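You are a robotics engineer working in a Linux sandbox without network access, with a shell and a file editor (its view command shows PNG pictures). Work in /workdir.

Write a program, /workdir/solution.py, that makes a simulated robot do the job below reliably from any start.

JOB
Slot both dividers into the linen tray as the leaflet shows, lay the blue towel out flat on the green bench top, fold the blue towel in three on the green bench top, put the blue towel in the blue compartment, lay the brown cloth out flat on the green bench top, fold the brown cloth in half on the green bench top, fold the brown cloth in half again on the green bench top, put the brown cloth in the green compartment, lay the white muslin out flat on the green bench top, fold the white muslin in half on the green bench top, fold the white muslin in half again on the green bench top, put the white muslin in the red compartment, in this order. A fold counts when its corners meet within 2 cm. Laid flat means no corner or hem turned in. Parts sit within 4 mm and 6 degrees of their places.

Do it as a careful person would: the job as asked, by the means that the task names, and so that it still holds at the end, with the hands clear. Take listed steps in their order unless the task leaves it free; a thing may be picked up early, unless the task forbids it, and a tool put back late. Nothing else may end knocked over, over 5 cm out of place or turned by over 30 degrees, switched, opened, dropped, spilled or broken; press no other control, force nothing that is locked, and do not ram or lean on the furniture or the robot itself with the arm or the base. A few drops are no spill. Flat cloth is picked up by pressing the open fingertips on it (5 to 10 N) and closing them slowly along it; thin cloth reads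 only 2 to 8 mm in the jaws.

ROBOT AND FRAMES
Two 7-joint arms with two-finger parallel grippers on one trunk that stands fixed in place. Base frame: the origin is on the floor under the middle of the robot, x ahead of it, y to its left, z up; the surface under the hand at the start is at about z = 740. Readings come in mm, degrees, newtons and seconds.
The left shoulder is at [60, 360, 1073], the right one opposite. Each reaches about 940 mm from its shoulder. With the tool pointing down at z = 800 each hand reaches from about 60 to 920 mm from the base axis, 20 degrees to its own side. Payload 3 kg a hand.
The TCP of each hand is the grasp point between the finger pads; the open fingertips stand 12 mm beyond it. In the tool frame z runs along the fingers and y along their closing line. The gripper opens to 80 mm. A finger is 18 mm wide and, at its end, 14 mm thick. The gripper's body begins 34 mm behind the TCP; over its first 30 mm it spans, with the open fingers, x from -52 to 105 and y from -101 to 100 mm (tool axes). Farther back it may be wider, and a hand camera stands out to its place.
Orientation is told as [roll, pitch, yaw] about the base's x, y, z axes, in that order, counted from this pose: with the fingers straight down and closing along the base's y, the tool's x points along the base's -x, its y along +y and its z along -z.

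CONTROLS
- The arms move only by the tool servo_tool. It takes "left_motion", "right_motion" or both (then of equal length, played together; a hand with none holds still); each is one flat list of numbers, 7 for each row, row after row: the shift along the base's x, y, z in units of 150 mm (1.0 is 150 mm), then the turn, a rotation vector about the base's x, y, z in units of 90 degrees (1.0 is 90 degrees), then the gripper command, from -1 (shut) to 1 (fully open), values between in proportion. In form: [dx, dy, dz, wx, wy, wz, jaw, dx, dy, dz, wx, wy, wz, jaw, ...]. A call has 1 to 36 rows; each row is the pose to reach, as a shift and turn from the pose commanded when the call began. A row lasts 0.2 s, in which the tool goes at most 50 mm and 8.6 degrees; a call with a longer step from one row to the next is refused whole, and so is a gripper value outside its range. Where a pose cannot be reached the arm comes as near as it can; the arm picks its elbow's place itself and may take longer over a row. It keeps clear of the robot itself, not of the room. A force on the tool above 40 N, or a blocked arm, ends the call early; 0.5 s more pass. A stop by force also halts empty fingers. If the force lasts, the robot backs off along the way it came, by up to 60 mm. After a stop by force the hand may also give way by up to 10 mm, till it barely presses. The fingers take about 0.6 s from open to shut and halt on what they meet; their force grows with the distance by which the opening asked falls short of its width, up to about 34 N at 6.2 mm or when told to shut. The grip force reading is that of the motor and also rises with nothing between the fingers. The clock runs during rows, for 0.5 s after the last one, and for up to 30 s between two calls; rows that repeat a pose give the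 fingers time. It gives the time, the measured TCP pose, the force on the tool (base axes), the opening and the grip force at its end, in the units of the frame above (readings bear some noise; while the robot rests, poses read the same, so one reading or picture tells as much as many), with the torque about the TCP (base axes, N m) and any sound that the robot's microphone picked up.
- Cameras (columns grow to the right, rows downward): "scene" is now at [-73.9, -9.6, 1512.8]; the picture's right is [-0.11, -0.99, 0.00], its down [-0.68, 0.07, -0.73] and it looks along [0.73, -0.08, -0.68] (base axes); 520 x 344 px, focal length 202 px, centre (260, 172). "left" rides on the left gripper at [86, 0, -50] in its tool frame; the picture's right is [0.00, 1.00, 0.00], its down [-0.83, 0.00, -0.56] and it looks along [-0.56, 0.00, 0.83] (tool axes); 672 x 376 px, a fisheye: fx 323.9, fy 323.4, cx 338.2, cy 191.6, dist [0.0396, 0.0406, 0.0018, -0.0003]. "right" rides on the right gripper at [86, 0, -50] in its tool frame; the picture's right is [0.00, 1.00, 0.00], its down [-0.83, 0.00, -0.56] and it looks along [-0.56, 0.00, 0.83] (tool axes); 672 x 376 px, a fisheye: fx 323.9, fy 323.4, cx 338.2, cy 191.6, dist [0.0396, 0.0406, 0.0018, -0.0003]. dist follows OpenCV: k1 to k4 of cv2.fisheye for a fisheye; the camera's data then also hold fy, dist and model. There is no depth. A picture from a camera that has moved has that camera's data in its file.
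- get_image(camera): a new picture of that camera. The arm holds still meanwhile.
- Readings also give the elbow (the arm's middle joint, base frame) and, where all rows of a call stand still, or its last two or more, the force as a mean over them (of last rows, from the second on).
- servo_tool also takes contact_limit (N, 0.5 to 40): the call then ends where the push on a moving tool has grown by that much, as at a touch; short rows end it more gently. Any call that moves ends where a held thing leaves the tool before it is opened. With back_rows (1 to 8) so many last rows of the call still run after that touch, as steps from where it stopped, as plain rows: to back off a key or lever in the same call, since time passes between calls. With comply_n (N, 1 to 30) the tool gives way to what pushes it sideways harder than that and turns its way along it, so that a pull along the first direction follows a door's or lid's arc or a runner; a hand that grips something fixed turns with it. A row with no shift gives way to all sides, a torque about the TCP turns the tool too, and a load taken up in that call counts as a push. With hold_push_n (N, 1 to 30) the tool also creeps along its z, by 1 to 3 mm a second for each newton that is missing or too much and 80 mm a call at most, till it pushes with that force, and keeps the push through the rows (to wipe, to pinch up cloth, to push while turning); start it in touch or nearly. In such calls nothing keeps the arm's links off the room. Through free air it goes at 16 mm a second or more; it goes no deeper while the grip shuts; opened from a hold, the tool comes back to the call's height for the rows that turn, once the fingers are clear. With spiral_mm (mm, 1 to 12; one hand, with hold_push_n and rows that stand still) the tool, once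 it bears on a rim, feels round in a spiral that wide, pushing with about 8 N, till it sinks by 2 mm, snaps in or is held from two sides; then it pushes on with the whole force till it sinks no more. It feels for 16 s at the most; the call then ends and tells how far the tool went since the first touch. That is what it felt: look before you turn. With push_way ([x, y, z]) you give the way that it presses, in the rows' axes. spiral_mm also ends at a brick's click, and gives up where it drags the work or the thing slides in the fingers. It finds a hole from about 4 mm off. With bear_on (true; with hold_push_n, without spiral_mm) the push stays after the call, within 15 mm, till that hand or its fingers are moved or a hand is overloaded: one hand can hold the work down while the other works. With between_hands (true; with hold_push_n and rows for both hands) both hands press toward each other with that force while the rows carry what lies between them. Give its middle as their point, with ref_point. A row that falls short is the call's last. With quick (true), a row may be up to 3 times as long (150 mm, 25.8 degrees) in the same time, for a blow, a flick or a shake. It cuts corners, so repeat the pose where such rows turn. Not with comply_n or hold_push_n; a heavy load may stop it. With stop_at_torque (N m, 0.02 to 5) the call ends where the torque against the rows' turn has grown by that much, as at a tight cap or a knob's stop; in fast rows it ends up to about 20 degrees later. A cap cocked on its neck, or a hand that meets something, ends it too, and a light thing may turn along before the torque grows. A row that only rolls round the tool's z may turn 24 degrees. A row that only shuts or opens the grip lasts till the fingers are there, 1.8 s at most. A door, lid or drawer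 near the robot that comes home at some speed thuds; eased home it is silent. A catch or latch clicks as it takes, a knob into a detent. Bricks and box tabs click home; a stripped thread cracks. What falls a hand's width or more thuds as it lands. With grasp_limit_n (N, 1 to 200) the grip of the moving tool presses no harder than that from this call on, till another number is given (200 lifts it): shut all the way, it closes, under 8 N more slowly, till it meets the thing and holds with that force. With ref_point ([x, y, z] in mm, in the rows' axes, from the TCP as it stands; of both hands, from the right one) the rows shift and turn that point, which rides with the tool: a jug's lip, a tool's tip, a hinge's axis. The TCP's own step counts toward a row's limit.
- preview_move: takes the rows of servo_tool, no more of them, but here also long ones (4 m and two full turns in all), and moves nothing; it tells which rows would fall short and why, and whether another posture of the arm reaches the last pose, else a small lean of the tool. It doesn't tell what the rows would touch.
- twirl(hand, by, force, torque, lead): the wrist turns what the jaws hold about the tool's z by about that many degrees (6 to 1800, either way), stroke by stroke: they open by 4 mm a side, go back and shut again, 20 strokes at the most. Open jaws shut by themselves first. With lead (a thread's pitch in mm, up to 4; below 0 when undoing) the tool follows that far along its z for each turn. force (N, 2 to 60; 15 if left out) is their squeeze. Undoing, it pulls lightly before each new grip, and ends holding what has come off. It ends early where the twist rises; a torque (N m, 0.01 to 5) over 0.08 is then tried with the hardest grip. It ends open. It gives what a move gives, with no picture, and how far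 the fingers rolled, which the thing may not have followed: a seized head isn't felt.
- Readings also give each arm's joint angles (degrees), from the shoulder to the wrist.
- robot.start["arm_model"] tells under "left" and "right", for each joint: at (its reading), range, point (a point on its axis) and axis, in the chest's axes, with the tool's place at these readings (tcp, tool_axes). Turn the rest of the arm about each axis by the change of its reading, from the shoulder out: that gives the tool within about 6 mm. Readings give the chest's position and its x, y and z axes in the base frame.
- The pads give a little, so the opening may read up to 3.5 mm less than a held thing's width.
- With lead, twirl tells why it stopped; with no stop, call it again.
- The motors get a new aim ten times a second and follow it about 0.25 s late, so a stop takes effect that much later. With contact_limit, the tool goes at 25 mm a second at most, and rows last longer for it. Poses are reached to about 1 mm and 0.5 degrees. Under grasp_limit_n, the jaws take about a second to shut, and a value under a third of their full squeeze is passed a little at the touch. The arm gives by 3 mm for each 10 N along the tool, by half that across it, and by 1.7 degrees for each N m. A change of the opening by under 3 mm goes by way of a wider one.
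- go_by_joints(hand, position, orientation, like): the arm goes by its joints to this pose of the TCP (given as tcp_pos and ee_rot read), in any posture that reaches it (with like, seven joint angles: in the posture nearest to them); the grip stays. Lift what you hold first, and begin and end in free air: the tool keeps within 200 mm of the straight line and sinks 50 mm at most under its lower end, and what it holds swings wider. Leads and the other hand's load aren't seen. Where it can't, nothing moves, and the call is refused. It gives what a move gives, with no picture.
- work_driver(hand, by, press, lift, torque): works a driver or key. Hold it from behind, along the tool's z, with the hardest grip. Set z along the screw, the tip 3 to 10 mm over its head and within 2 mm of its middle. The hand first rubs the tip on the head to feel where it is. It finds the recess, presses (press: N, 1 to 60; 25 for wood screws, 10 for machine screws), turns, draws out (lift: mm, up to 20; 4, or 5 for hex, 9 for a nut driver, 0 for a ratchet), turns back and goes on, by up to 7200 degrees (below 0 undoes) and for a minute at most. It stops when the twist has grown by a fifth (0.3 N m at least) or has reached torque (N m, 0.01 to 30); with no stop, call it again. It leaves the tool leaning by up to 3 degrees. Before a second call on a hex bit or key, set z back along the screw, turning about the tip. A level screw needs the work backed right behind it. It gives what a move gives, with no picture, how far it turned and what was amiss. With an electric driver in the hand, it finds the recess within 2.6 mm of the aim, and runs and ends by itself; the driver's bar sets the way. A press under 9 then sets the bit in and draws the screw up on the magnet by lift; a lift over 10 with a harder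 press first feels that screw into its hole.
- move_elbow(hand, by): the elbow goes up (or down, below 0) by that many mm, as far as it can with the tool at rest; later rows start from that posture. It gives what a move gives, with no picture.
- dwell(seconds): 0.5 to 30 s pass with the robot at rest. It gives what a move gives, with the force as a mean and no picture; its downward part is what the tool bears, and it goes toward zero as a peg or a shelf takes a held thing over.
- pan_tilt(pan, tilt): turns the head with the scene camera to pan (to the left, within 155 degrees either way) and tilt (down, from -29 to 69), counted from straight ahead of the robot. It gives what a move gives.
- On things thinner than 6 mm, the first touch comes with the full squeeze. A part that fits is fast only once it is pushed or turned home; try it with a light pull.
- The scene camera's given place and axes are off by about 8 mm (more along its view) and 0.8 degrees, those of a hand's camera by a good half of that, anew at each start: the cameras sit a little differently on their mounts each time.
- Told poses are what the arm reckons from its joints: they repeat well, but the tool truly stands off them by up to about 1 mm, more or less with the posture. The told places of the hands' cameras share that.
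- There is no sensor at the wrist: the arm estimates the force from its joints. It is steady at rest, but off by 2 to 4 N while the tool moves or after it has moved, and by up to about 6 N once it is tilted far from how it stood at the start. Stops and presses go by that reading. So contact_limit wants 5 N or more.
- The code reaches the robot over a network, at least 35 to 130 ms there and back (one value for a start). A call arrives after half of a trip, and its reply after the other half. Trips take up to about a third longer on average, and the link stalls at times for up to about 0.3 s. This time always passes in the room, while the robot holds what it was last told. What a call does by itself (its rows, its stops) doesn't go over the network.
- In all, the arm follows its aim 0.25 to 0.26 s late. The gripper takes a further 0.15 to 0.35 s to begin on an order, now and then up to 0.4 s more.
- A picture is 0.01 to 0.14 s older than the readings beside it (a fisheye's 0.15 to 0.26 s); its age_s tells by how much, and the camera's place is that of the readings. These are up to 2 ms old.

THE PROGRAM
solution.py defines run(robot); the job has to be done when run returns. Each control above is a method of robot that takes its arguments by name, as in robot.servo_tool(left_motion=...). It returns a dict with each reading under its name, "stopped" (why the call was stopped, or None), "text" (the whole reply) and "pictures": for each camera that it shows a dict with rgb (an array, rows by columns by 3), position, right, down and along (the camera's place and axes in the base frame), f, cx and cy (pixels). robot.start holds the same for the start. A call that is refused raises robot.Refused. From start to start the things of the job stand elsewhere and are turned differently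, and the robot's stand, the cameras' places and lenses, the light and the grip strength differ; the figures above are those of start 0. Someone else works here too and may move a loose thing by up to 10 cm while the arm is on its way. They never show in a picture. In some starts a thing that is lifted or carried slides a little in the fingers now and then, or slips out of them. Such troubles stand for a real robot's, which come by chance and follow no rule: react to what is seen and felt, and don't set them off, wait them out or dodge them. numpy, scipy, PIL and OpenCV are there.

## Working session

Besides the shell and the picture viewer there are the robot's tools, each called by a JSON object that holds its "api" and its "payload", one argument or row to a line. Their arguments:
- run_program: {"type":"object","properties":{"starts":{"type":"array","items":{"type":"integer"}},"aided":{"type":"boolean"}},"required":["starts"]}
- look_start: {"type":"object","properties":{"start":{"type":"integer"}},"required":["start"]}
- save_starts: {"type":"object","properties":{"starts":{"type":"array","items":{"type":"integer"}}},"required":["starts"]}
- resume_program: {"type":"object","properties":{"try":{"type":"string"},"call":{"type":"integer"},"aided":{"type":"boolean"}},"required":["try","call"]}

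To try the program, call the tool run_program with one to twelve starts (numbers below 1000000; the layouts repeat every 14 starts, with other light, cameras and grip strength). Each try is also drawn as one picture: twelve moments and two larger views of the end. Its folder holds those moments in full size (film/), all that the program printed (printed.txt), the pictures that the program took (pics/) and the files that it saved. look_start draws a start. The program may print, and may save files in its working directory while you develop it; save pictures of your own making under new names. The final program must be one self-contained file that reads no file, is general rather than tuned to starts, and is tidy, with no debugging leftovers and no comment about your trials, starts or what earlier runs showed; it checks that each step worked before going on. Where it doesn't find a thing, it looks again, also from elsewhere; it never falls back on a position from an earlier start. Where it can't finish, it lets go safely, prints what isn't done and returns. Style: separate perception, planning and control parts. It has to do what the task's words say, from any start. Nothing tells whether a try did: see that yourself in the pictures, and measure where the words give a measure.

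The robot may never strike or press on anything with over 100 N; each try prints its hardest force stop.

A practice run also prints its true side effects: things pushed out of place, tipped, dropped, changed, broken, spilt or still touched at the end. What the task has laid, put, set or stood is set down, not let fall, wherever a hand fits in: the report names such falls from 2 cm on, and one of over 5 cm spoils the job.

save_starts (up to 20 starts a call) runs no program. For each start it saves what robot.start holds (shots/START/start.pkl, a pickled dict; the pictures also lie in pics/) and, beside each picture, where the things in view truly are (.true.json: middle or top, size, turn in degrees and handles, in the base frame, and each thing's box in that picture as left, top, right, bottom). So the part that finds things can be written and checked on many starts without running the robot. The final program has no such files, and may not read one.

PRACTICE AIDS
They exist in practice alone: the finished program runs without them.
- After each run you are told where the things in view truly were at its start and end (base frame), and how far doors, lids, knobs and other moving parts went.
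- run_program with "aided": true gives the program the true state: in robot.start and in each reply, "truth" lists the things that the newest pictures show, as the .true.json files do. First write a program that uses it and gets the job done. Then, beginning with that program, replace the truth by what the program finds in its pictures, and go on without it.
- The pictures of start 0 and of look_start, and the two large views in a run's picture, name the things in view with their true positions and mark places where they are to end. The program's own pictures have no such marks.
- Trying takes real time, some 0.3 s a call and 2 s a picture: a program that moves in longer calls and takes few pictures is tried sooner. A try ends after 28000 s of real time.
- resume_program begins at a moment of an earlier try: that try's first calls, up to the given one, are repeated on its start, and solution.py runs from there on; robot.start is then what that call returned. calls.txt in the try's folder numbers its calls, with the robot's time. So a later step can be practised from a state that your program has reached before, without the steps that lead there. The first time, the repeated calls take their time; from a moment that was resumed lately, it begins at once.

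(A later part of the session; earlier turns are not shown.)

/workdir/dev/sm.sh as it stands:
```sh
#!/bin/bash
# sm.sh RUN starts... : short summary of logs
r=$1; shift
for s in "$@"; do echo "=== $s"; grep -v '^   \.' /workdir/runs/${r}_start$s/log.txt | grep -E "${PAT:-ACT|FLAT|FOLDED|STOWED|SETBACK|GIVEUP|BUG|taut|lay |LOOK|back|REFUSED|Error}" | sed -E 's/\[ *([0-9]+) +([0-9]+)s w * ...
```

```bash
cd /workdir; dev/sm.sh 030 8 9 10 11
```

```text
=== 8
46 81s SETBACK the short divider did not find its slots
71 123s  0.27 [681 -189] yaw 9 [216 188. 234 168] gaps [72. 19 12 22] wavy 77 T0.28
82 147s  0.32 [773. 56] yaw -29 [201 181 221 74] gaps [16 21. 46 16] wavy 30 T0.34
96 170s  0.19 [891 291] yaw -10 [104 156 101 141] gaps [10 23 17 12] wavy 23 T0.19
102 175s  0.29 [741 304] yaw -8 [157 193 197 108] gaps [1 44. 19 19] wavy 31 T0.3
102 175s ACT 0.12 ('drag', 2)
113 197s  0.38 [718 -55] yaw 11 [326 177 275 56] gaps [1 82 12 0] wavy 57 T0.38
114 197s ACT 0.36 ('pair', [None, None], 1.0)
120 208s taut 283 [2, 2] T0.31
126 214s  0.45 [740 -39] yaw 5 [375 160 364 75] gaps [25 94 28 25] wavy 66 T0.44
127 214s ACT 0.52 ('pair', [2, None], -1.0)
134 234s taut 173 [2, 1] T0.34
134 234s lay False -1 589
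141 246s  0.89 [691 -91] yaw 6 [250 258 276 262] gaps [9 25 6. 4. ] wavy 19 T0.88
142 246s ACT 0.96 ('pair', [1, 0], 1.0)
148 257s taut 241 [1, 1] T0.74
148 257s lay True 1 816
155 270s  0.95 [707. -63] yaw -2 [269 266 279 259] gaps [4 2 3 4] wavy 3 T0.94
156 270s ACT 1.01 ('pair', [2, 3], -1.0)
163 286s taut 240 [1, 1] T0.82
163 286s lay True -1 536
170 298s  0.80 [644. -73] yaw -1 [272 221 278 221] gaps [3 1 4 0] wavy 5 T0.85
170 298s ACT iron [94. 0.] {'left': ([681, 31]), 'right': ([681, -178])}
178 311s  0.92 [713. -74] yaw -1 [274 252 278. 254] gaps [4. 5 2 0] wavy 7 T0.91
179 311s ACT 0 ('pair', [1, None], 1.0)
185 322s taut 231 [1, 8] T0.65
185 322s lay True 1 816
192 334s  0.89 [725 -53] yaw -4 [276 255 279. 238] gaps [4 6 6 9] wavy 4 T0.87
193 334s ACT 1 ('pair', [2, 3], -1.0)
199 346s taut 239 [2, 1] T0.78
199 346s lay True -1 536
206 357s  0.79 [643. -72] yaw -1 [274 219 278 219] gaps [3 1 4 7] wavy 2 T0.84
206 357s ACT iron [96. 0.] {'left': ([680, 32. ]), 'right': ([680, -178. ])}
214 371s  0.90 [714 -72] yaw -1 [275 249 279 250] gaps [6 4 3 8. ] wavy 4 T0.88
215 371s ACT 0.85 ('pair', [1, None], 1.0)
221 382s taut 231 [2, 2] T0.6
221 382s lay True 1 816
228 393s  0.83 [727 -60] yaw -1 [277 238. 278 220] gaps [6 5 4 4] wavy 14 T0.81
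229 393s ACT 1 ('pair', [2, 3], -1.0)
236 411s taut 243 [1, 2] T0.71
236 411s lay True -1 536
243 423s  0.79 [642 -73] yaw -1 [273 221 275 215] gaps [2 2. 4 6] wavy 3 T0.83
243 423s ACT iron [96. 0.] {'left': ([679, 31. ]), 'right': ([679, -179. ])}
251 437s  0.90 [714 -71] yaw -1 [277 250 276 247. ] gaps [7 6 5 6] wavy 4 T0.88
252 437s ACT 0.84 ('pair', [1, None], 1.0)
258 448s taut 237 [2, 9] T0.61
258 448s lay True 1 816
265 460s  0.87 [728 -56] yaw -4 [276 245 277 233] gaps [4. 7 2 10] wavy 4 T0.85
266 460s ACT 0.99 ('pair', [2, 3], -1.0)
273 476s taut 238 [2, 1] T0.73
273 476s lay True -1 536
280 488s  0.78 [642 -74] yaw -1 [270. 220 278 214] gaps [2 1 4 6] wavy 4 T0.83
280 488s ACT iron [96. 0.] {'left': ([679, 29]), 'right': ([679, -180])}
288 502s  0.88 [715 -73] yaw -1 [273 248 275 245] gaps [6 6 4 10] wavy 5 T0.86
289 502s ACT 0.76 ('pair', [None, None], 1.0)
295 513s taut 236 [2, 2] T0.61
295 513s lay True 1 816
=== 9
28 46s SETBACK the long divider did not find its slots
70 124s  0.30 [764 169] yaw -5 [158 174 234 77] gaps [10 23 30 8] wavy 38 T0.31
83 144s  0.21 [893 396] yaw 2 [125 157 137 110] gaps [12 15 12 11] wavy 13 T0.22
86 146s  0.28 [709 -93] yaw 9 [229 253 254 134] gaps [13 93 16 23] wavy 49 T0.29
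87 146s ACT 0.18 ('pair', [0, None], 1.0)
93 161s taut 378 [2, 2] T0.41
93 161s lay True 1 835
100 174s  0.91 [742 -23] yaw 6 [417 278 396 279] gaps [7 8 28 1] wavy 22 T0.91
101 174s ACT 0.98 ('pair', [1, 2], -1.0)
108 191s taut 384 [2, 2] T0.8
108 191s lay True -1 535
115 204s  0.87 [661 6. ] yaw 3 [410 267 412 255] gaps [2 5 11 4] wavy 3 T0.92
115 204s ACT iron [71 0. ] {'left': ([706, 154]), 'right': ([706, -145])}
123 217s  0.98 [715 5] yaw 2 [414 292. 410 293] gaps [6 7 9 1] wavy 4 T0.98
123 217s FLAT 2 T0.98
131 235s  0.97 [742. 1] yaw -4 [289 415 293 405] gaps [1 8 6 10] wavy 6 T0.97
139 245s  0.98 [738 -3] yaw -2 [289 412 292. 414] gaps [4 5 4 12] wavy 3 T0.98
151 266s back [857 -9] None T0.72
157 274s  0.66 [718 -3. ] yaw -0 [300. 279 290 269] gaps [0 4 4 12. ] wavy 4 T0.66
157 274s FOLDED 0.655 off [9 2 -0 -8] [287, 287, 153, 117, 314, 318]
165 285s  0.67 [714 -2. ] yaw 0 [298 285 289 276. ] gaps [6 6 4 12] wavy 5 T0.68
173 296s  0.68 [703 -4] yaw -0 [297 289 288 282] gaps [10 4 5 11] wavy 7 T0.68
181 306s  0.68 [703 -4. ] yaw -0 [297 288 288 284] gaps [9 4 4 12] wavy 7 T0.68
189 316s  0.68 [699 -4] yaw -1 [297 289 287 282] gaps [8 6 4 12] wavy 7 T0.67
197 326s  0.68 [700. -4] yaw -1 [298. 290. 288 281] gaps [8 6 3 10] wavy 6 T0.67
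205 337s  0.68 [699 -4] yaw -1 [298 289 287 281] gaps [9. 6 4 11] wavy 6 T0.67
213 347s  0.68 [693 -4] yaw -1 [297 288 287 284. ] gaps [9 4 4 11] wavy 5 T0.67
213 347s SETBACK its hem does not come to the bench's edge
217 350s  0.68 [693. -4] yaw -1 [298. 291 288 283] gaps [8 6 4 12] wavy 5 T0.67
218 350s ACT 0.93 ('pair', [None, None], -1.0)
224 361s taut 261 [2, 3] T0.56
224 361s lay True -1 535
231 376s  0.61 [657 -5] yaw -2 [296 248 293 257] gaps [4 5. 4 12] wavy 3 T0.66
241 392s  0.61 [657 -5] yaw -2 [296 248 295 257. ] gaps [5 4 4 12] wavy 3 T0.66
251 408s  0.60 [657 -5] yaw -2 [296 248. 292 257] gaps [4 5 4. 11] wavy 3 T0.66
252 408s ACT 0.68 ('pair', [3, 2], 1.0)
258 420s taut 257 [2, 2] T0.62
258 420s lay True 1 885
265 435s  0.93 [725 9] yaw -3 [296. 377 295 400] gaps [4 4 3 17] wavy 11 T0.98
265 435s ACT iron [33 0. ] {'left': ([771. , 130]), 'right': ([771. , -109])}
273 448s  0.99 [748 10] yaw -3 [296. 410. 296 410] gaps [4 5. 4 17] wavy 9 T0.99
274 448s ACT 0.98 ('pair', [0, 1], -1.0)
280 459s taut 257 [2, 2] T0.85
280 459s lay True -1 535
287 474s  0.88 [712 -2. ] yaw -0 [297 367 297 358] gaps [2 4 2 7. ] wavy 2 T0.89
287 474s ACT iron [59 0. ] {'left': ([754, 117]), 'right': ([754, -122])}
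295 487s  0.90 [743 -0. ] yaw -0 [297 365 297 380] gaps [6 4 0 6] wavy 4 T0.89
295 487s ACT 0.57 ('turn', 0, ([-60. , -0]))
303 498s  0.87 [713. -1.] yaw -0 [295 366 295 360] gaps [2 4 1 7] wavy 2 T0.9
303 498s ACT 0.12 ('drag', None)
=== 10
51 84s  0.25 [621 -175] yaw -1 [182 180 243 180] gaps [63 27 19 29] wavy 79 T0.26
61 104s  0.32 [725 61] yaw 5 [100 176 234 161. ] gaps [30 3 31 15] wavy 36 T0.34
61 104s ACT 0.36 ('turn', -69, ([-18, -131]))
69 116s  0.39 [727 -52] yaw 43 [226 260 135 127] gaps [18 31 21 16. ] wavy 26 T0.41
70 116s ACT 0.57 ('pair', [2, 3], -1.0)
76 132s taut 234 [2, 2] T0.46
76 132s lay True -1 535
83 144s  0.79 [654. -71.] yaw -0 [267 225 267 225] gaps [2 3 2 6. ] wavy 2 T0.86
83 144s ACT iron [83. 0.] {'left': ([691, 34]), 'right': ([691, -175])}
91 158s  0.97 [708 -68] yaw -1 [274 276. 263 274] gaps [6 5 1 4] wavy 5 T0.98
91 158s FLAT 1 T0.98
99 169s  0.94 [674 -41] yaw -2 [275 260 263 271] gaps [2. 3 1 5] wavy 4 T0.98
110 188s back [720 -46] None T0.65
116 196s  0.50 [653 -41] yaw -1 [278 138 282 136] gaps [4 2 15 5] wavy 7 T0.51
116 196s FOLDED 1 off [9 1 13 -0] [268, 274, 6, 19, 264, 278]
124 210s  0.50 [691 -39] yaw -12 [136. 278 139 279] gaps [4 7 2 12] wavy 4 T0.51
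132 220s  0.50 [687 -39] yaw -11 [135 278 138 283] gaps [5. 7 1 12] wavy 4 T0.52
140 231s  0.50 [682 -40] yaw -8 [136. 273 138 287] gaps [8 6 3 12] wavy 4 T0.51
148 241s  0.50 [683 -41] yaw -8 [136 273 138 287] gaps [7 6 2 12] wavy 5 T0.51
156 251s  0.50 [683 -41] yaw -8 [135 274 138 286] gaps [7 7 2 11] wavy 5 T0.51
164 261s  0.50 [683. -40] yaw -8 [135 273 138 287. ] gaps [6 6 3 12. ] wavy 7 T0.51
172 271s  0.50 [682 -40] yaw -8 [135 273 138 286] gaps [7 6 1 11] wavy 5 T0.51
172 271s SETBACK its hem does not come to the bench's edge
176 274s  0.50 [682 -40] yaw -8 [136 273. 138 287] gaps [7 7 3. 11] wavy 5 T0.51
184 284s  0.50 [682 -40] yaw -8 [136. 273 139 287. ] gaps [6 7 2 12] wavy 6 T0.51
192 294s  0.50 [711 -39] yaw -9 [135 279 138 284] gaps [4 4 3 13] wavy 3 T0.52
192 294s ACT 0.66 ('turn', -82, ([3, -30]))
200 308s  0.50 [720 -66] yaw 9 [279 137 281 136] gaps [5 2 13 2] wavy 3 T0.52
201 308s ACT 0.93 ('pair', [None, None], -1.0)
207 318s taut 239 [2, 3] T0.35
207 318s lay True -1 535
214 330s  0.34 [588 -67] yaw 2 [280 102 272 88] gaps [2 7 5 4] wavy 4 T0.47
222 344s  0.49 [763 -67] yaw -0 [273 138 284 134] gaps [7 3. 13 7] wavy 9 T0.51
223 344s ACT 0.84 ('pair', [1, 0], 1.0)
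233 361s taut 239 [1, 2] T0.42
233 361s lay True 1 815
240 373s  0.48 [771 -93] yaw 20 [220 113 294 191] gaps [33. 0 5 30] wavy 31 T0.49
241 373s ACT 0.29 ('pair', [None, None], -1.0)
247 389s taut 205 [2, 2] T0.4
247 389s lay False -1 588
254 401s  0.82 [676 -80] yaw -17 [286 204 251 283] gaps [20. 20 3 1] wavy 25 T0.84
255 401s ACT 0.73 ('pair', [3, 0], 1.0)
261 412s taut 224 [2, 1] T0.76
261 412s lay True 1 815
268 425s  0.93 [720 -56] yaw -1 [265. 266. 276 265] gaps [5 6 6 21] wavy 16 T0.94
269 425s ACT 0.88 ('pair', [2, 1], -1.0)
275 436s taut 237 [2, 2] T0.82
275 436s lay True -1 535
282 448s  0.77 [650 -76] yaw -2 [269 215. 275 222] gaps [2 3. 6. 27] wavy 19 T0.87
282 448s ACT iron [87. 0.] {'left': ([686, 28. ]), 'right': ([686, -182. ])}
290 463s  0.96 [711 -74] yaw -3 [272. 274. 273 273] gaps [7 7 5 26] wavy 19 T0.97
290 463s ACT stroke [855. 52]
298 472s  0.96 [711 -74] yaw -3 [271 274 272 273] gaps [6 7. 5 26] wavy 18 T0.97
298 472s ACT stroke [854 53. ]
306 482s  0.96 [711 -74] yaw -3 [272 274. 273 272] gaps [7 7 5 26] wavy 19 T0.97
306 482s ACT 0 ('turn', -87, ([5, 5]))
314 496s  0.96 [719. -68] yaw 1 [270 275 268 275] gaps [8 5 26 8] wavy 19 T0.96
315 496s ACT 0.96 ('pair', [1, 0], -1.0)
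322 512s taut 237 [2, 2] T0.83
322 512s lay True -1 535
=== 11
51 84s  0.33 [729 -191] yaw -10 [308 279 221 78] gaps [0 48 25 2] wavy 27 T0.34
62 107s  0.38 [757 48. ] yaw -6 [193 199 234 81] gaps [11 23 35 1. ] wavy 47 T0.39
76 130s  0.18 [888 282] yaw -12 [94 114 117 174. ] gaps [23 5 1. 27] wavy 24 T0.18
82 134s  0.39 [690 304. ] yaw 26 [174 210 141 250. ] gaps [8 27 73 20. ] wavy 65 T0.39
82 134s ACT 0.13 ('drag', 3)
93 155s  0.53 [680 -105] yaw -56 [290. 150 175 245] gaps [18 8 14 0] wavy 16 T0.52
94 155s ACT 0.51 ('pair', [None, None], 1.0)
101 171s taut 216 [2, 2] T0.42
101 171s lay True 1 814
108 183s  0.61 [717 -88] yaw 11 [171. 226 232. 250] gaps [5 5. 8. 1] wavy 8 T0.61
109 183s ACT 0.46 ('pair', [None, 1], -1.0)
115 195s taut 137 [2, 2] T0.54
115 195s lay False -1 587
122 207s  0.75 [684 -52] yaw 6 [175 267 249 282] gaps [4 2 9 1] wavy 6 T0.74
123 207s ACT 0.67 ('pair', [None, 0], 1.0)
129 218s taut 214 [2, 2] T0.59
129 218s lay True 1 814
136 234s  0.76 [707 -80] yaw 5 [176 267 251 285] gaps [6 2 6 0] wavy 7 T0.74
136 234s ACT 0.64 ('turn', -88, ([-0, 8]))
137 240s SETBACK the left hand fell short
142 244s  0.76 [707 -81] yaw 5 [176 265 250 283] gaps [5 3 6 1. ] wavy 5 T0.74
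142 244s ACT 0.65 ('turn', -88, ([-0, 9]))
143 249s SETBACK the left hand fell short
148 255s  0.76 [708 -81] yaw 5 [177 268. 250 284] gaps [3 4 6. 1] wavy 6 T0.74
149 255s ACT 0.66 ('pair', [None, 1], -1.0)
155 267s taut 153 [2, 2] T0.65
155 267s lay False -1 587
162 279s  0.78 [681 -55] yaw 7 [182 267 253 286] gaps [11 4 6. 3] wavy 6 T0.77
163 279s ACT 0.68 ('pair', [None, 0], 1.0)
169 290s taut 216 [2, 10] T0.6
169 290s lay True 1 814
176 306s  0.76 [713 -81. ] yaw 7 [179 263 251 286] gaps [8 5 3. 0] wavy 3 T0.74
176 306s ACT 0.61 ('turn', -90, ([-6, 9]))
177 311s SETBACK the left hand fell short
182 317s  0.76 [713 -80] yaw 7 [179 262 252 287] gaps [8. 5 2 1] wavy 3 T0.74
182 317s ACT 0.61 ('turn', -90, ([-6, 8]))
183 322s SETBACK the left hand fell short
188 329s  0.76 [713 -81] yaw 7 [178 262 251 286] gaps [7 4 2 1] wavy 3 T0.74
189 329s ACT 0.53 ('pair', [None, 1], -1.0)
195 340s taut 155 [2, 2] T0.66
195 340s lay False -1 587
202 353s  0.76 [688 -64] yaw 2 [182 265 252 282. ] gaps [7 6. 6 0] wavy 3 T0.75
203 353s ACT 0.65 ('pair', [None, 0], 1.0)
209 363s taut 208 [2, 9] T0.57
209 363s lay False 1 859
216 375s  0.78 [764. -75] yaw 4 [188 258 256 285] gaps [8 5 5 4] wavy 3 T0.76
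216 375s ACT 0.47 ('turn', 0, ([-56, 3]))
224 386s  0.78 [764 -76] yaw 4 [188 259 256 284] gaps [3 6 4 2] wavy 4 T0.76
225 386s ACT 0.61 ('pair', [None, 1], -1.0)
231 397s taut 162 [2, 2] T0.66
231 397s lay False -1 587
238 410s  0.74 [679 -71] yaw -1 [201 254 235 269] gaps [13 7 9 17] wavy 14 T0.72
239 410s ACT 0.46 ('pair', [None, 0], 1.0)
245 424s taut 195 [2, 9] T0.62
245 424s lay False 1 859
252 436s  0.71 [764 -79] yaw 3 [178. 258 240 272] gaps [8. 5 6 6] wavy 9 T0.7
252 436s ACT 0.41 ('turn', 79, ([-55, 8]))
260 450s  0.73 [716 -76. ] yaw -20 [282 177 259. 244] gaps [15 5 5 3] wavy 10 T0.72
261 450s ACT 0.82 ('pair', [None, None], -1.0)
268 466s taut 237 [2, 2] T0.56
268 466s lay True -1 534
275 478s  0.32 [577 -78] yaw -2 [279 88 257 97] gaps [4 4 3 4] wavy 3 T0.37
283 489s  0.23 [565. -80] yaw -2 [273 67 258 68] gaps [3. 3. 5 5] wavy 5 T0.27
291 500s  0.23 [565. -80] yaw -1 [274 67 258 68] gaps [2 3 5 4] wavy 4 T0.27
292 500s ACT 0.57 ('pair', [0, 1], 1.0)
298 510s taut 235 [2, 2] T0.3
298 510s lay True 1 814
```

```bash
cd /workdir; cat dev/seq.py; python3 dev/seq.py v/m.png 200 0.6 '030_start7:2~11' '030_start8:4~13' '030_start5:5~14'; grep -E 'LOOK|taut' runs/030_start7/log.txt | sed -n 4,16p | sed -E 's/.*(LOOK|taut)[^(]*\(/\1 /'
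```

```text
# seq.py out colour|auto half scale run... : one row per run, the overview pictures
__name__='x'
exec(open('/workdir/dev/t_seg.py').read())
out,half,sc=sys.argv[1],float(sys.argv[2]),float(sys.argv[3]); rows=[]
import re
for spec in sys.argv[4:]:
    run,_,sl=spec.partition(':'); run='runs/'+run
    tray,bench,cams,es=load_run(run); r=[]
    L={int(m.group(1)):m.group(2) for m in re.finditer(r'^\[ *(\d+) [^\]]*\] (?:LOOK|FOLD\d) (\w+)',open(run+'/log.txt').read(),re.M)}
    P=[(a,b) for a,b in overview_pairs(es) if b['call'] in L]
    if sl: P=eval('P['+sl.replace('~',':')+']')
    for a,b in P:
        c=[c for c in CLOTHS if c.colour==L[b['call']]][0]; V=[view_of(e,cams) for e in (a,b)]; o=find_cloth(V,c.colour,tray,bench)
        im=draw(o,V[0] if o.middle[1]>0 else V[1],b['truth'].get(c.name),half,sc,tips=[t for t in o.tips() if t.angle<140]); cv2.putText(im,f"{run[-8:]} {b['call']}",(2,10),0,0.35,(0,0,0),1); r.append(im)
    rows.append(np.hstack(r))
W=max(r.shape[1] for r in rows); save(out,np.vstack([np.pad(r,((0,2),(0,W-r.shape[1]),(0,0))) for r in rows]))
taut [[770, 80, 768], [719, 78, 742], [605, -59, 741], [770, -192, 777]], 0.37, 805.0)
LOOK [[865, 33, 746], [613, 69, 742], [588, -201, 741], [838, -204, 744]], 0.88, 765.0)
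taut [[838, 56, 746], [617, 70, 763], [617, -205, 761], [825, -200, 743]], 0.75, 787.0)
LOOK [[733, 71, 741], [519, 53, 715], [519, -191, 715], [720, -200, 741]], 0.8, 767.0)
LOOK [[831, 70, 741], [599, 63, 741], [601, -206, 741], [826, -200, 741]], 0.89, 756.0)
taut [[782, 55, 762], [617, 65, 741], [601, -201, 741], [769, -201, 783]], 0.65, 793.0)
LOOK [[819, 56, 741], [598, 50, 741], [603, -219, 741], [823, -211, 746]], 0.86, 761.0)
taut [[791, 55, 741], [615, 49, 763], [620, -214, 771], [804, -211, 741]], 0.73, 786.0)
LOOK [[719, 65, 741], [522, 61, 714], [523, -203, 711], [726, -204, 741]], 0.8, 758.0)
LOOK [[803, 63, 741], [593, 61, 741], [592, -203, 741], [811, -202, 746]], 0.88, 760.0)
taut [[788, 66, 741], [610, 65, 764], [605, -208, 765], [796, -203, 741]], 0.73, 789.0)
LOOK [[719, 67, 741], [518, 51, 715], [516, -194, 718], [726, -204, 741]], 0.8, 767.0)
LOOK [[823, 68, 741], [600, 64, 741], [601, -205, 741], [822, -202, 746]], 0.89, 759.0)
```

View /workdir/v/m.png

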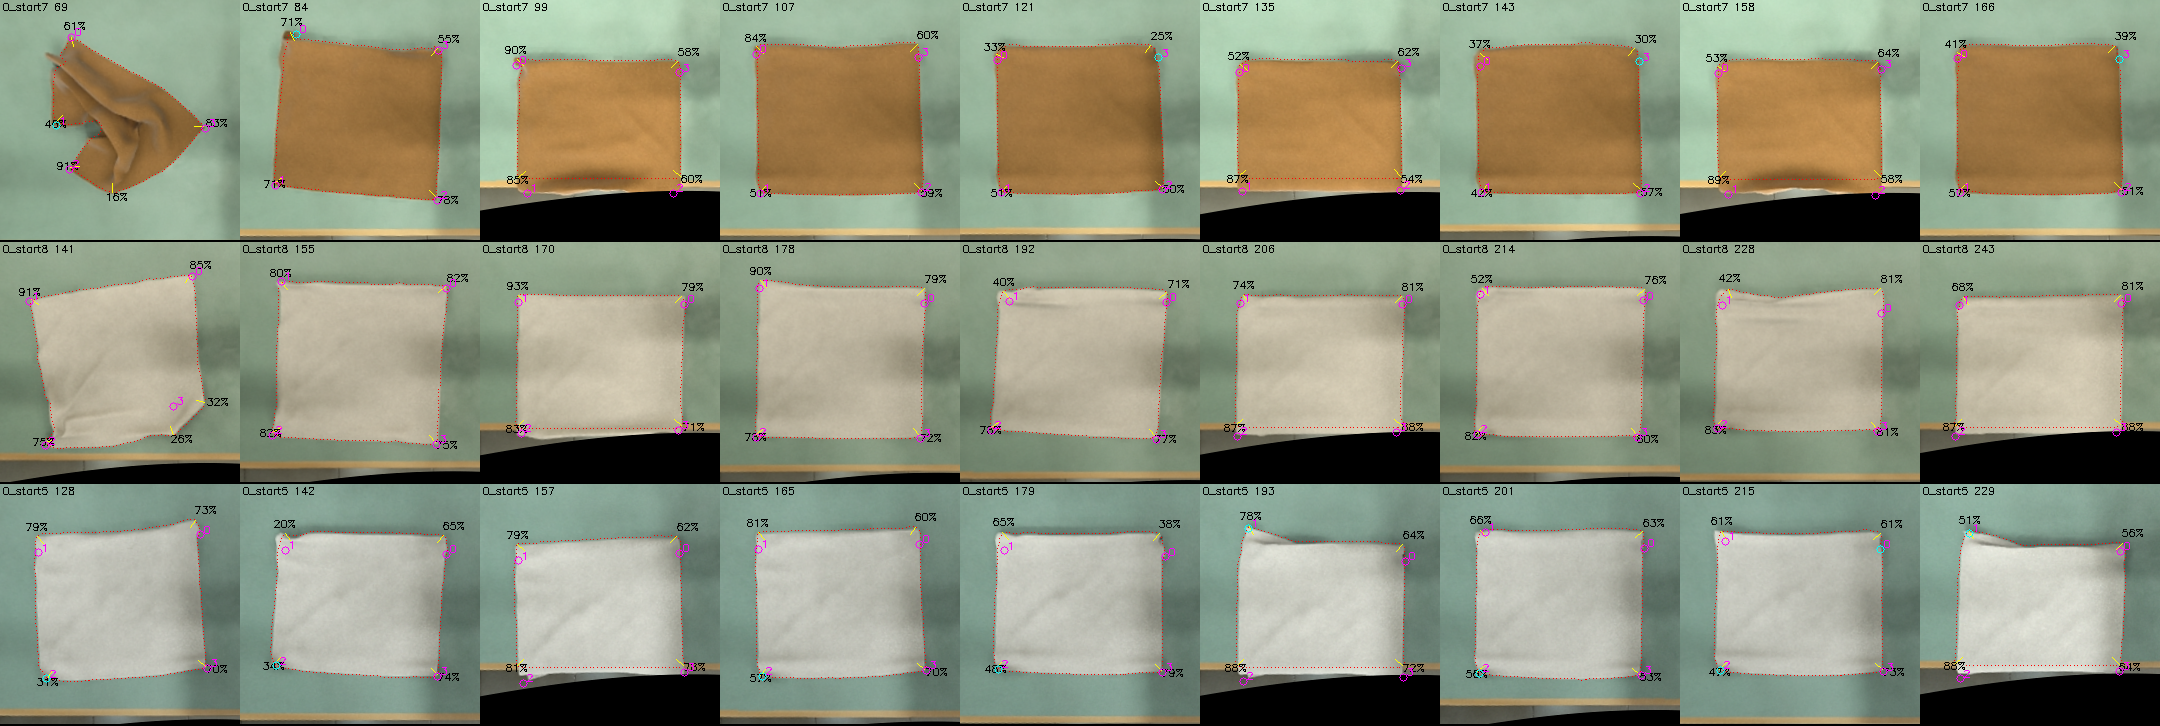

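```bash
cd /workdir; grep -A4 -E '^\[(136|142) ' runs/030_start11/log.txt | tail -n 9 | cut -c1-260;  grep -B7 -E 'arm near the other' runs/030_start1/log.txt | head -9 | cut -c1-300; echo; sed -n '/^\[163 /,/^\[195 /p' runs/030_start6/log.txt | cut -c1-220; sed -n '/^\[124 /,/^\[148 /p' runs/030_start10/log.txt | cut -c1-220
```

```text
--
[142   244s w  559] LOOK white area 0.76 [707.5 -81.6] yaw 5.2 [176.9 265.9 250.6 283.9] gaps [5.6 3.9 6.1 1. ] wavy 5 ([[830, -193, 741], [572, -183, 748], [621, -90, 743], [850, 30, 747]], 0.74, 757.0)
[142   244s w  559] tips [([573, -179], 91, 87, 1), ([833, -189], 95, 74, 0), ([855, 52], 49, 83, None), ([579, -5], 105, 47, None)]
[142   244s w  559] ACT 0.65 ('turn', -88, array([-0.8,  9.8]))
[142   244s w  559] shove [-0.8  9.8] -88 {'left': array([643.8, -25.9]), 'right': array([ 747.9, -133.8])}
   . 143  248.9 19 {'quick': True} l[636.6 -18.4 869.6][  0.  -0. -46.] F[-2. -0. -1.] w24.2 g0 r[ 747.6 -134.8  869. ][  0.   0. 134.] F[-3. -0.  1.] w23.8 g0 
[143   249s w  564] SETBACK the left hand fell short
   . 144  249.9 2  l[636.3 -18.1 872.9][  0.  -0. -46.] F[-2. -0. -0.] w40.2 g0 r[ 747.7 -134.2  872.9][  0.   0. 134.] F[-2. -2.  0.] w39.8 g0 
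   . 145  251.2 1  l[635.9 -17.7 889.7][  0.  -0. -46.] F[-1.  1.  1.] w40.2 g0 r[ 748.2 -134.2  889. ][  0.   0. 134.] F[-1. -2. -0.] w39.8 g0 
[ 98   176s w  394] tips [([576, -162], 95, 63, 2), ([849, -159], 93, 78, 3), ([837, 136], 136, 17, None), ([570, 160], 90, 66, None)]
[ 98   176s w  394] ACT 0.54 ('turn', -91, array([35.3,  1.1]))
[ 98   176s w  395] shove [35.3  1.1] -91 {'left': array([616. ,  51.6]), 'right': array([722.7, -53.9])}
   .  99  181.5 19 {'quick': True} l[615.9  51.6 816.6][  0.   0. -45.] F[-1. -0.  0.] w23.9 g0 r[722.8 -53.2 817.3][ -0.   0. 135.] F[-1.  0. -2.] w24.2 g0 
   . 100  182.8 3  l[616.7  51.8 764.2][  0.  -0. -45.] F[-0. -0.  0.] w23.9 g0 r[722.6 -54.1 764. ][ -0.  -0. 135.] F[ 0. -0. -0.] w24.2 g0 
   . 101  184.1 3 {'hold_push_n': 6.0, 'push_way': [0, 0, -1]} l[616.3  51.4 756.1][  0.  -0. -45.] F[-0. -1.  1.] w23.9 g0 r[722.8 -54.3 755.9][ -0.  -0. 135.] F[ 1. -1. -0.] w24.2 g0 
   . 102  188.6 19 {'hold_push_n': 6.0, 'push_way': [0, 0, -1]} l[799.6  98.1 754.8][   0.    0. -135.] F[-1. -0.  1.] w23.9 g0 r[698.7 -23.9 753.7][-0. -0. 44.] F[-1. -1. -0.] w24.2 g0 STOP stopped in row 19 (right hand): the arm was blocked (hand on the other arm); the commanded pose is now the me
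   . 103  189.6 2  l[800.4  97.2 776.8][   1.    0. -135.] F[-1.  0.  3.] w23.9 g0 r[699.5 -23.1 776.1][-0. -0. 44.] F[-0.  0.  1.] w24.2 g0 STOP stopped in row 2 (left hand): the arm was blocked (arm near the other arm); the commanded pose is now the meas
[103   190s w  423] SETBACK stopped in row 2 (left hand): the arm was blocked (arm near the other arm); the commanded pose is now the measured one

[163   272s w  608] LOOK blue area 0.68 [718.2 -36.1] yaw -0.1 [300.  283.9 290.5 279.7] gaps [4.  5.6 3.7 4. ] wavy 2 ([[859, -184, 743], [852, 107, 749], [704, 112, 746], [705, -184, 743]], 0.68, 750.0)
[163   272s w  608] FOLDED 0.655 off [ 4.7  9.5 -4.7  5.3] [291, 296, 148, 154, 334, 326]
[163   272s w  608] edge [48.5 48.5] turn -0.0 [-45.4   1.1]
[163   272s w  608] shove [-45.4   1.1] 0 {'right': array([606., -36.])}
   . 164  274.6 9 {'quick': True} l[ 568.7  540.1 1127.6][ 0. 16.  0.] F[-1. -0.  1.] w79.8 g0 r[606.1 -36.6 817.2][-0.  0. -0.] F[-1.  2.  1.] w75.9 g0 
   . 165  275.8 3  r[606.4 -35.6 764.2][-0. -0.  0.] F[-0.  2.  0.] w75.9 g0 
   . 166  277.0 3 {'hold_push_n': 6.0, 'push_way': [0, 0, -1]} r[606.1 -35.8 758.5][-0. -0.  0.] F[0. 5. 2.] w75.9 g0 
   . 167  278.6 5 {'hold_push_n': 6.0, 'push_way': [0, 0, -1]} r[561.7 -34.8 754.1][ 0. -0.  0.] F[2. 2. 5.] w75.9 g0 
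   . 168  279.6 2  r[559.6 -35.4 810.6][0. 0. 0.] F[1. 4. 0.] w75.9 g0 
   . 169  282.2 9 {'quick': True} l[ 682.4   99.1 1148.4][ 0. 16.  0.] F[-2. -2.  1.] w79.8 g0 r[ 719.7 -221.6 1148.9][-0. 16. -0.] F[0. 3. 1.] w80.1 g0 
[171   282s w  627] LOOK blue area 0.68 [703.4 -35.4] yaw 0.1 [298.8 285.8 288.6 282.7] gaps [4.2 4.9 3.7 4.6] wavy 2 ([[843, -183, 743], [838, 106, 750], [688, 111, 746], [690, -182, 743]], 0.69, 751.0)
[171   282s w  627] edge [32.5 32.5] turn -0.2 [-29.4   0.4]
[171   282s w  627] shove [-29.4   0.4] 0 {'right': array([590., -36.])}
   . 172  285.1 9 {'quick': True} l[ 569.1  540.4 1128.3][ 0. 16. -0.] F[-0. -1.  1.] w79.8 g0 r[589.7 -36.1 816. ][0. 0. 0.] F[0. 0. 0.] w75.9 g0 
   . 173  286.3 3  r[590.9 -36.2 764.9][-0. -0.  0.] F[-0.  3.  0.] w75.9 g0 
   . 174  287.5 3 {'hold_push_n': 6.0, 'push_way': [0, 0, -1]} r[591.  -36.4 759.1][-0. -0.  0.] F[ 1.  4. -0.] w75.9 g0 
   . 175  288.9 4 {'hold_push_n': 6.0, 'push_way': [0, 0, -1]} r[560.8 -33.9 753.8][ 0.  0. -0.] F[0. 2. 8.] w75.9 g0 
   . 176  289.9 2  r[560.  -34.9 812. ][-0.  0. -0.] F[-0.  2.  0.] w75.9 g0 
   . 177  292.5 9 {'quick': True} l[ 683.    98.7 1148.7][ 0. 16. -0.] F[-0. -2. -0.] w79.8 g0 r[ 719.6 -222.  1148.2][ 0. 16.  0.] F[-1.  5. -2.] w80.1 g0 
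[179   292s w  642] LOOK blue area 0.68 [690.1 -33.7] yaw 0.3 [298.9 285.4 288.2 283. ] gaps [4.5 4.1 3.8 4.1] wavy 2 ([[831, -181, 743], [824, 109, 750], [674, 113, 746], [678, -181, 743]], 0.68, 751.0)
[179   292s w  642] edge [17.6 20.7] turn -0.4 [-16.1  -1.3]
[179   292s w  642] shove [-16.1  -1.3] 0 {'right': array([576., -34.])}
   . 180  295.5 9 {'quick': True} l[ 568.6  540.7 1128.1][-0. 16.  0.] F[-1. -2.  2.] w79.8 g0 r[575.5 -34.2 817.1][ 0.  0. -0.] F[0. 4. 1.] w75.9 g0 
   . 181  296.7 3  r[576.2 -33.  764.1][-0. -0.  0.] F[3. 4. 3.] w75.9 g0 
   . 182  297.9 3 {'hold_push_n': 6.0, 'push_way': [0, 0, -1]} r[575.9 -33.9 760.2][-0. -0.  0.] F[1. 2. 2.] w75.9 g0 
   . 183  299.1 3 {'hold_push_n': 6.0, 'push_way': [0, 0, -1]} r[559.6 -34.4 754.9][-0. -0. -0.] F[1. 4. 0.] w75.9 g0 
   . 184  300.1 2  r[559.7 -34.7 815. ][-0. -0. -0.] F[-0.  4.  1.] w75.9 g0 
   . 185  302.7 9 {'quick': True} l[ 682.6   99.  1148.2][-0. 16.  0.] F[-2. -2.  0.] w79.8 g0 r[ 719.5 -221.5 1148.6][ 0. 16. -0.] F[ 1.  2. -0.] w80.1 g0 
[187   303s w  656] LOOK blue area 0.68 [690.1 -33.5] yaw 0.3 [299.  285.7 288.9 282.9] gaps [4.5 4.  4.5 3.3] wavy 2 ([[831, -181, 743], [824, 109, 750], [674, 113, 746], [678, -181, 743]], 0.68, 751.0)
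[187   303s w  656] edge [17.6 20.6] turn -0.4 [-16.1  -1.5]
[187   303s w  656] shove [-16.1  -1.5] 0 {'right': array([576., -34.])}
   . 188  305.7 9 {'quick': True} l[ 569.3  540.2 1127.9][ 0. 16. -0.] F[-1. -1. -1.] w79.8 g0 r[575.7 -34.3 816.8][0. 0. 0.] F[1. 2. 1.] w75.9 g0 
   . 189  306.9 3  r[577.  -33.8 763.4][-0.  0. -0.] F[-2.  1.  1.] w75.9 g0 
   . 190  308.1 3 {'hold_push_n': 6.0, 'push_way': [0, 0, -1]} r[576.4 -34.  760.4][-0.  0. -0.] F[ 2.  3. -1.] w75.9 g0 
   . 191  309.3 3 {'hold_push_n': 6.0, 'push_way': [0, 0, -1]} r[560.2 -34.3 754.2][ 0.  0. -1.] F[3. 2. 3.] w75.9 g0 
   . 192  310.3 2  r[559.5 -34.3 812.2][ 0.  0. -1.] F[ 1.  1. -2.] w75.9 g0 
   . 193  312.9 9 {'quick': True} l[ 682.2   99.4 1148.7][ 0. 16. -0.] F[-1. -0. -0.] w79.8 g0 r[ 719.5 -222.4 1148.4][ 0. 16.  0.] F[-0.  4.  0.] w80.1 g0 
[195   313s w  671] LOOK blue area 0.68 [688.4 -33.4] yaw 0.1 [298.8 283.3 288.7 286. ] gaps [5.6 3.5 2.9 5. ] wavy 3 ([[828, -181, 743], [823, 108, 750], [673, 113, 746], [676, -181, 743]], 0.69, 750.0)
[124   210s w  408] LOOK brown area 0.50 [691.4 -39.5] yaw -12.5 [136.  278.8 139.9 279.5] gaps [ 4.2  7.4  2.9 12.8] wavy 4 ([[836, 1, 741], [573, 53, 741], [578, 57, 743], [841, -18, 741]], 0.51, 754.0)
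[124   210s w  408] edge [44.5  7.4] turn 12.4 [-19.6   4.4]
[124   210s w  408] shove [-19.6   4.4] 12 {'right': array([584., -16.])}
   . 125  212.9 9 {'quick': True} l[ 569.2  540.7 1128.2][-0. 16. -0.] F[-0.  2.  1.] w79.9 g0 r[583.4 -15.  817.1][  0.   0. -13.] F[ 1. -0.  0.] w75.8 g0 
   . 126  214.1 3  r[584.6 -16.8 764.4][  0.   0. -13.] F[ 0. -1.  1.] w75.8 g0 
   . 127  215.3 3 {'hold_push_n': 6.0, 'push_way': [0, 0, -1]} r[584.4 -16.8 758.9][  0.   0. -13.] F[0. 0. 2.] w75.8 g0 
   . 128  216.7 4 {'hold_push_n': 6.0, 'push_way': [0, 0, -1]} r[561.8 -34.6 754.3][-0. -0. -0.] F[-0. -0.  3.] w75.8 g0 
   . 129  217.7 2  r[561.3 -35.2 812.5][-0. -0. -0.] F[ 0.  1. -0.] w75.8 g0 
   . 130  220.3 9 {'quick': True} l[ 682.9   98.9 1147.9][ 0. 16.  0.] F[-1.  1.  1.] w79.9 g0 r[ 719.8 -221.1 1149.2][ 0. 16.  0.] F[-1. -0.  1.] w79.7 g0 
[132   220s w  427] LOOK brown area 0.50 [687.2 -39.7] yaw -11.3 [135.2 278.5 138.2 283.8] gaps [ 5.   7.3  1.7 12.3] wavy 4 ([[832, 4, 741], [564, 49, 741], [568, 53, 742], [837, -15, 741]], 0.52, 755.0)
[132   220s w  427] edge [39.3  5. ] turn 11.2 [-16.5   4.7]
[132   220s w  427] shove [-16.5   4.7] 11 {'right': array([578., -18.])}
   . 133  223.2 9 {'quick': True} l[ 568.6  540.5 1129. ][-0. 16.  0.] F[-0.  1.  1.] w79.9 g0 r[577.7 -18.6 816.6][  0.   0. -11.] F[-1. -0.  2.] w75.8 g0 
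   . 134  224.4 3  r[578.6 -17.8 764. ][  0.   0. -11.] F[ 0. -0.  2.] w75.8 g0 
   . 135  225.6 3 {'hold_push_n': 6.0, 'push_way': [0, 0, -1]} r[578.3 -18.  760.3][  0.   0. -11.] F[1. 0. 0.] w75.8 g0 
   . 136  227.0 4 {'hold_push_n': 6.0, 'push_way': [0, 0, -1]} r[559.4 -35.  754.2][ 0. -0. -0.] F[ 1. -0.  3.] w75.8 g0 
   . 137  228.0 2  r[558.9 -34.8 812.1][ 0.  0. -0.] F[-1.  0.  0.] w75.8 g0 
   . 138  230.6 9 {'quick': True} l[ 682.7   98.9 1148.3][-0. 16.  0.] F[-1.  2. -1.] w79.9 g0 r[ 719.2 -222.  1148.9][ 0. 16.  0.] F[1. 0. 1.] w79.7 g0 
[140   231s w  445] LOOK brown area 0.50 [682.8 -40.5] yaw -8.8 [136.  273.2 138.2 287.8] gaps [ 8.4  6.5  3.1 12.1] wavy 4 ([[825, 9, 741], [555, 43, 741], [559, 47, 742], [830, -9, 741]], 0.51, 755.0)
[140   231s w  445] edge [31.   1.7] turn 8.7 [-11.7   5.5]
[140   231s w  445] shove [-11.7   5.5] 9 {'right': array([572., -24.])}
   . 141  233.5 9 {'quick': True} l[ 568.4  540.3 1127.8][ 0. 16. -0.] F[-0.  3.  1.] w79.9 g0 r[572.  -24.1 816.6][ 0.  0. -9.] F[ 0. -1.  1.] w75.8 g0 
   . 142  234.7 3  r[571.8 -24.3 764. ][-0.  0. -9.] F[0. 1. 1.] w75.8 g0 
   . 143  235.9 3 {'hold_push_n': 6.0, 'push_way': [0, 0, -1]} r[571.9 -24.  760.5][ 0.  0. -9.] F[-0.  1.  2.] w75.8 g0 
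   . 144  237.1 3 {'hold_push_n': 6.0, 'push_way': [0, 0, -1]} r[559.4 -36.1 756.4][ 0. -0. -0.] F[0. 0. 1.] w75.8 g0 
   . 145  238.2 2  r[558.5 -35.7 816.4][-0. -0. -0.] F[-0.  1.  1.] w75.8 g0 
   . 146  240.8 9 {'quick': True} l[ 682.8   99.5 1149. ][-0. 16. -0.] F[-0.  2.  2.] w79.9 g0 r[ 719.4 -221.4 1147.9][ 0. 16.  0.] F[ 1. -0.  1.] w79.7 g0 
[148   241s w  461] LOOK brown area 0.50 [683.1 -41.2] yaw -8.7 [136.4 273.7 138.5 287.3] gaps [ 7.7  6.2  2.2 12.2] wavy 5 ([[825, 9, 741], [555, 43, 741], [559, 47, 742], [830, -9, 741]], 0.51, 755.0)
```

```bash
cd /workdir; python3 dev/seq.py v/m.png 250 0.5 '030_start0:3~13' '030_start3:4~13' '030_start9:3~9' '030_start1:2~11' '030_start1:11~20'; for s in 0 3 9 1; do grep -E "shove .* -?(8|9)[0-9] \{" runs/030_start$s/log.txt | cut -c1-200; done
```

```text
[124   213s w  471] shove [18.8 34.6] 90 {'left': array([763.9,  14.9]), 'right': array([ 594.2, -154.8])}
[193   321s w  734] shove [30.6 -1.4] 92 {'right': array([660., -34.])}
[112   195s w  450] shove [21.8 36.1] 90 {'left': array([759.2,  -8.3]), 'right': array([ 631.9, -135.6])}
[182   305s w  739] shove [36.9  0.8] 92 {'right': array([652., -36.])}
[123   217s w  438] shove [21.7 -5.8] 89 {'left': array([767.5,  60. ]), 'right': array([662.8, -47.4])}
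[ 98   176s w  395] shove [35.3  1.1] -91 {'left': array([616. ,  51.6]), 'right': array([722.7, -53.9])}
[108   196s w  433] shove [-26.4  -3.8] 84 {'left': array([792.2,  92.8]), 'right': array([631.3, -85.3])}
[173   315s w  778] shove [ 3.1 -4.1] -96 {'left': array([752.,   4.])}
[203   371s w  890] shove [-11.2   2.7] 92 {'left': array([795.6,  70.1]), 'right': array([644.3, -75.5])}
[256   463s w 1081] shove [-27.  11.] 87 {'left': array([786.4,  55.4]), 'right': array([662.4, -75.1])}
```

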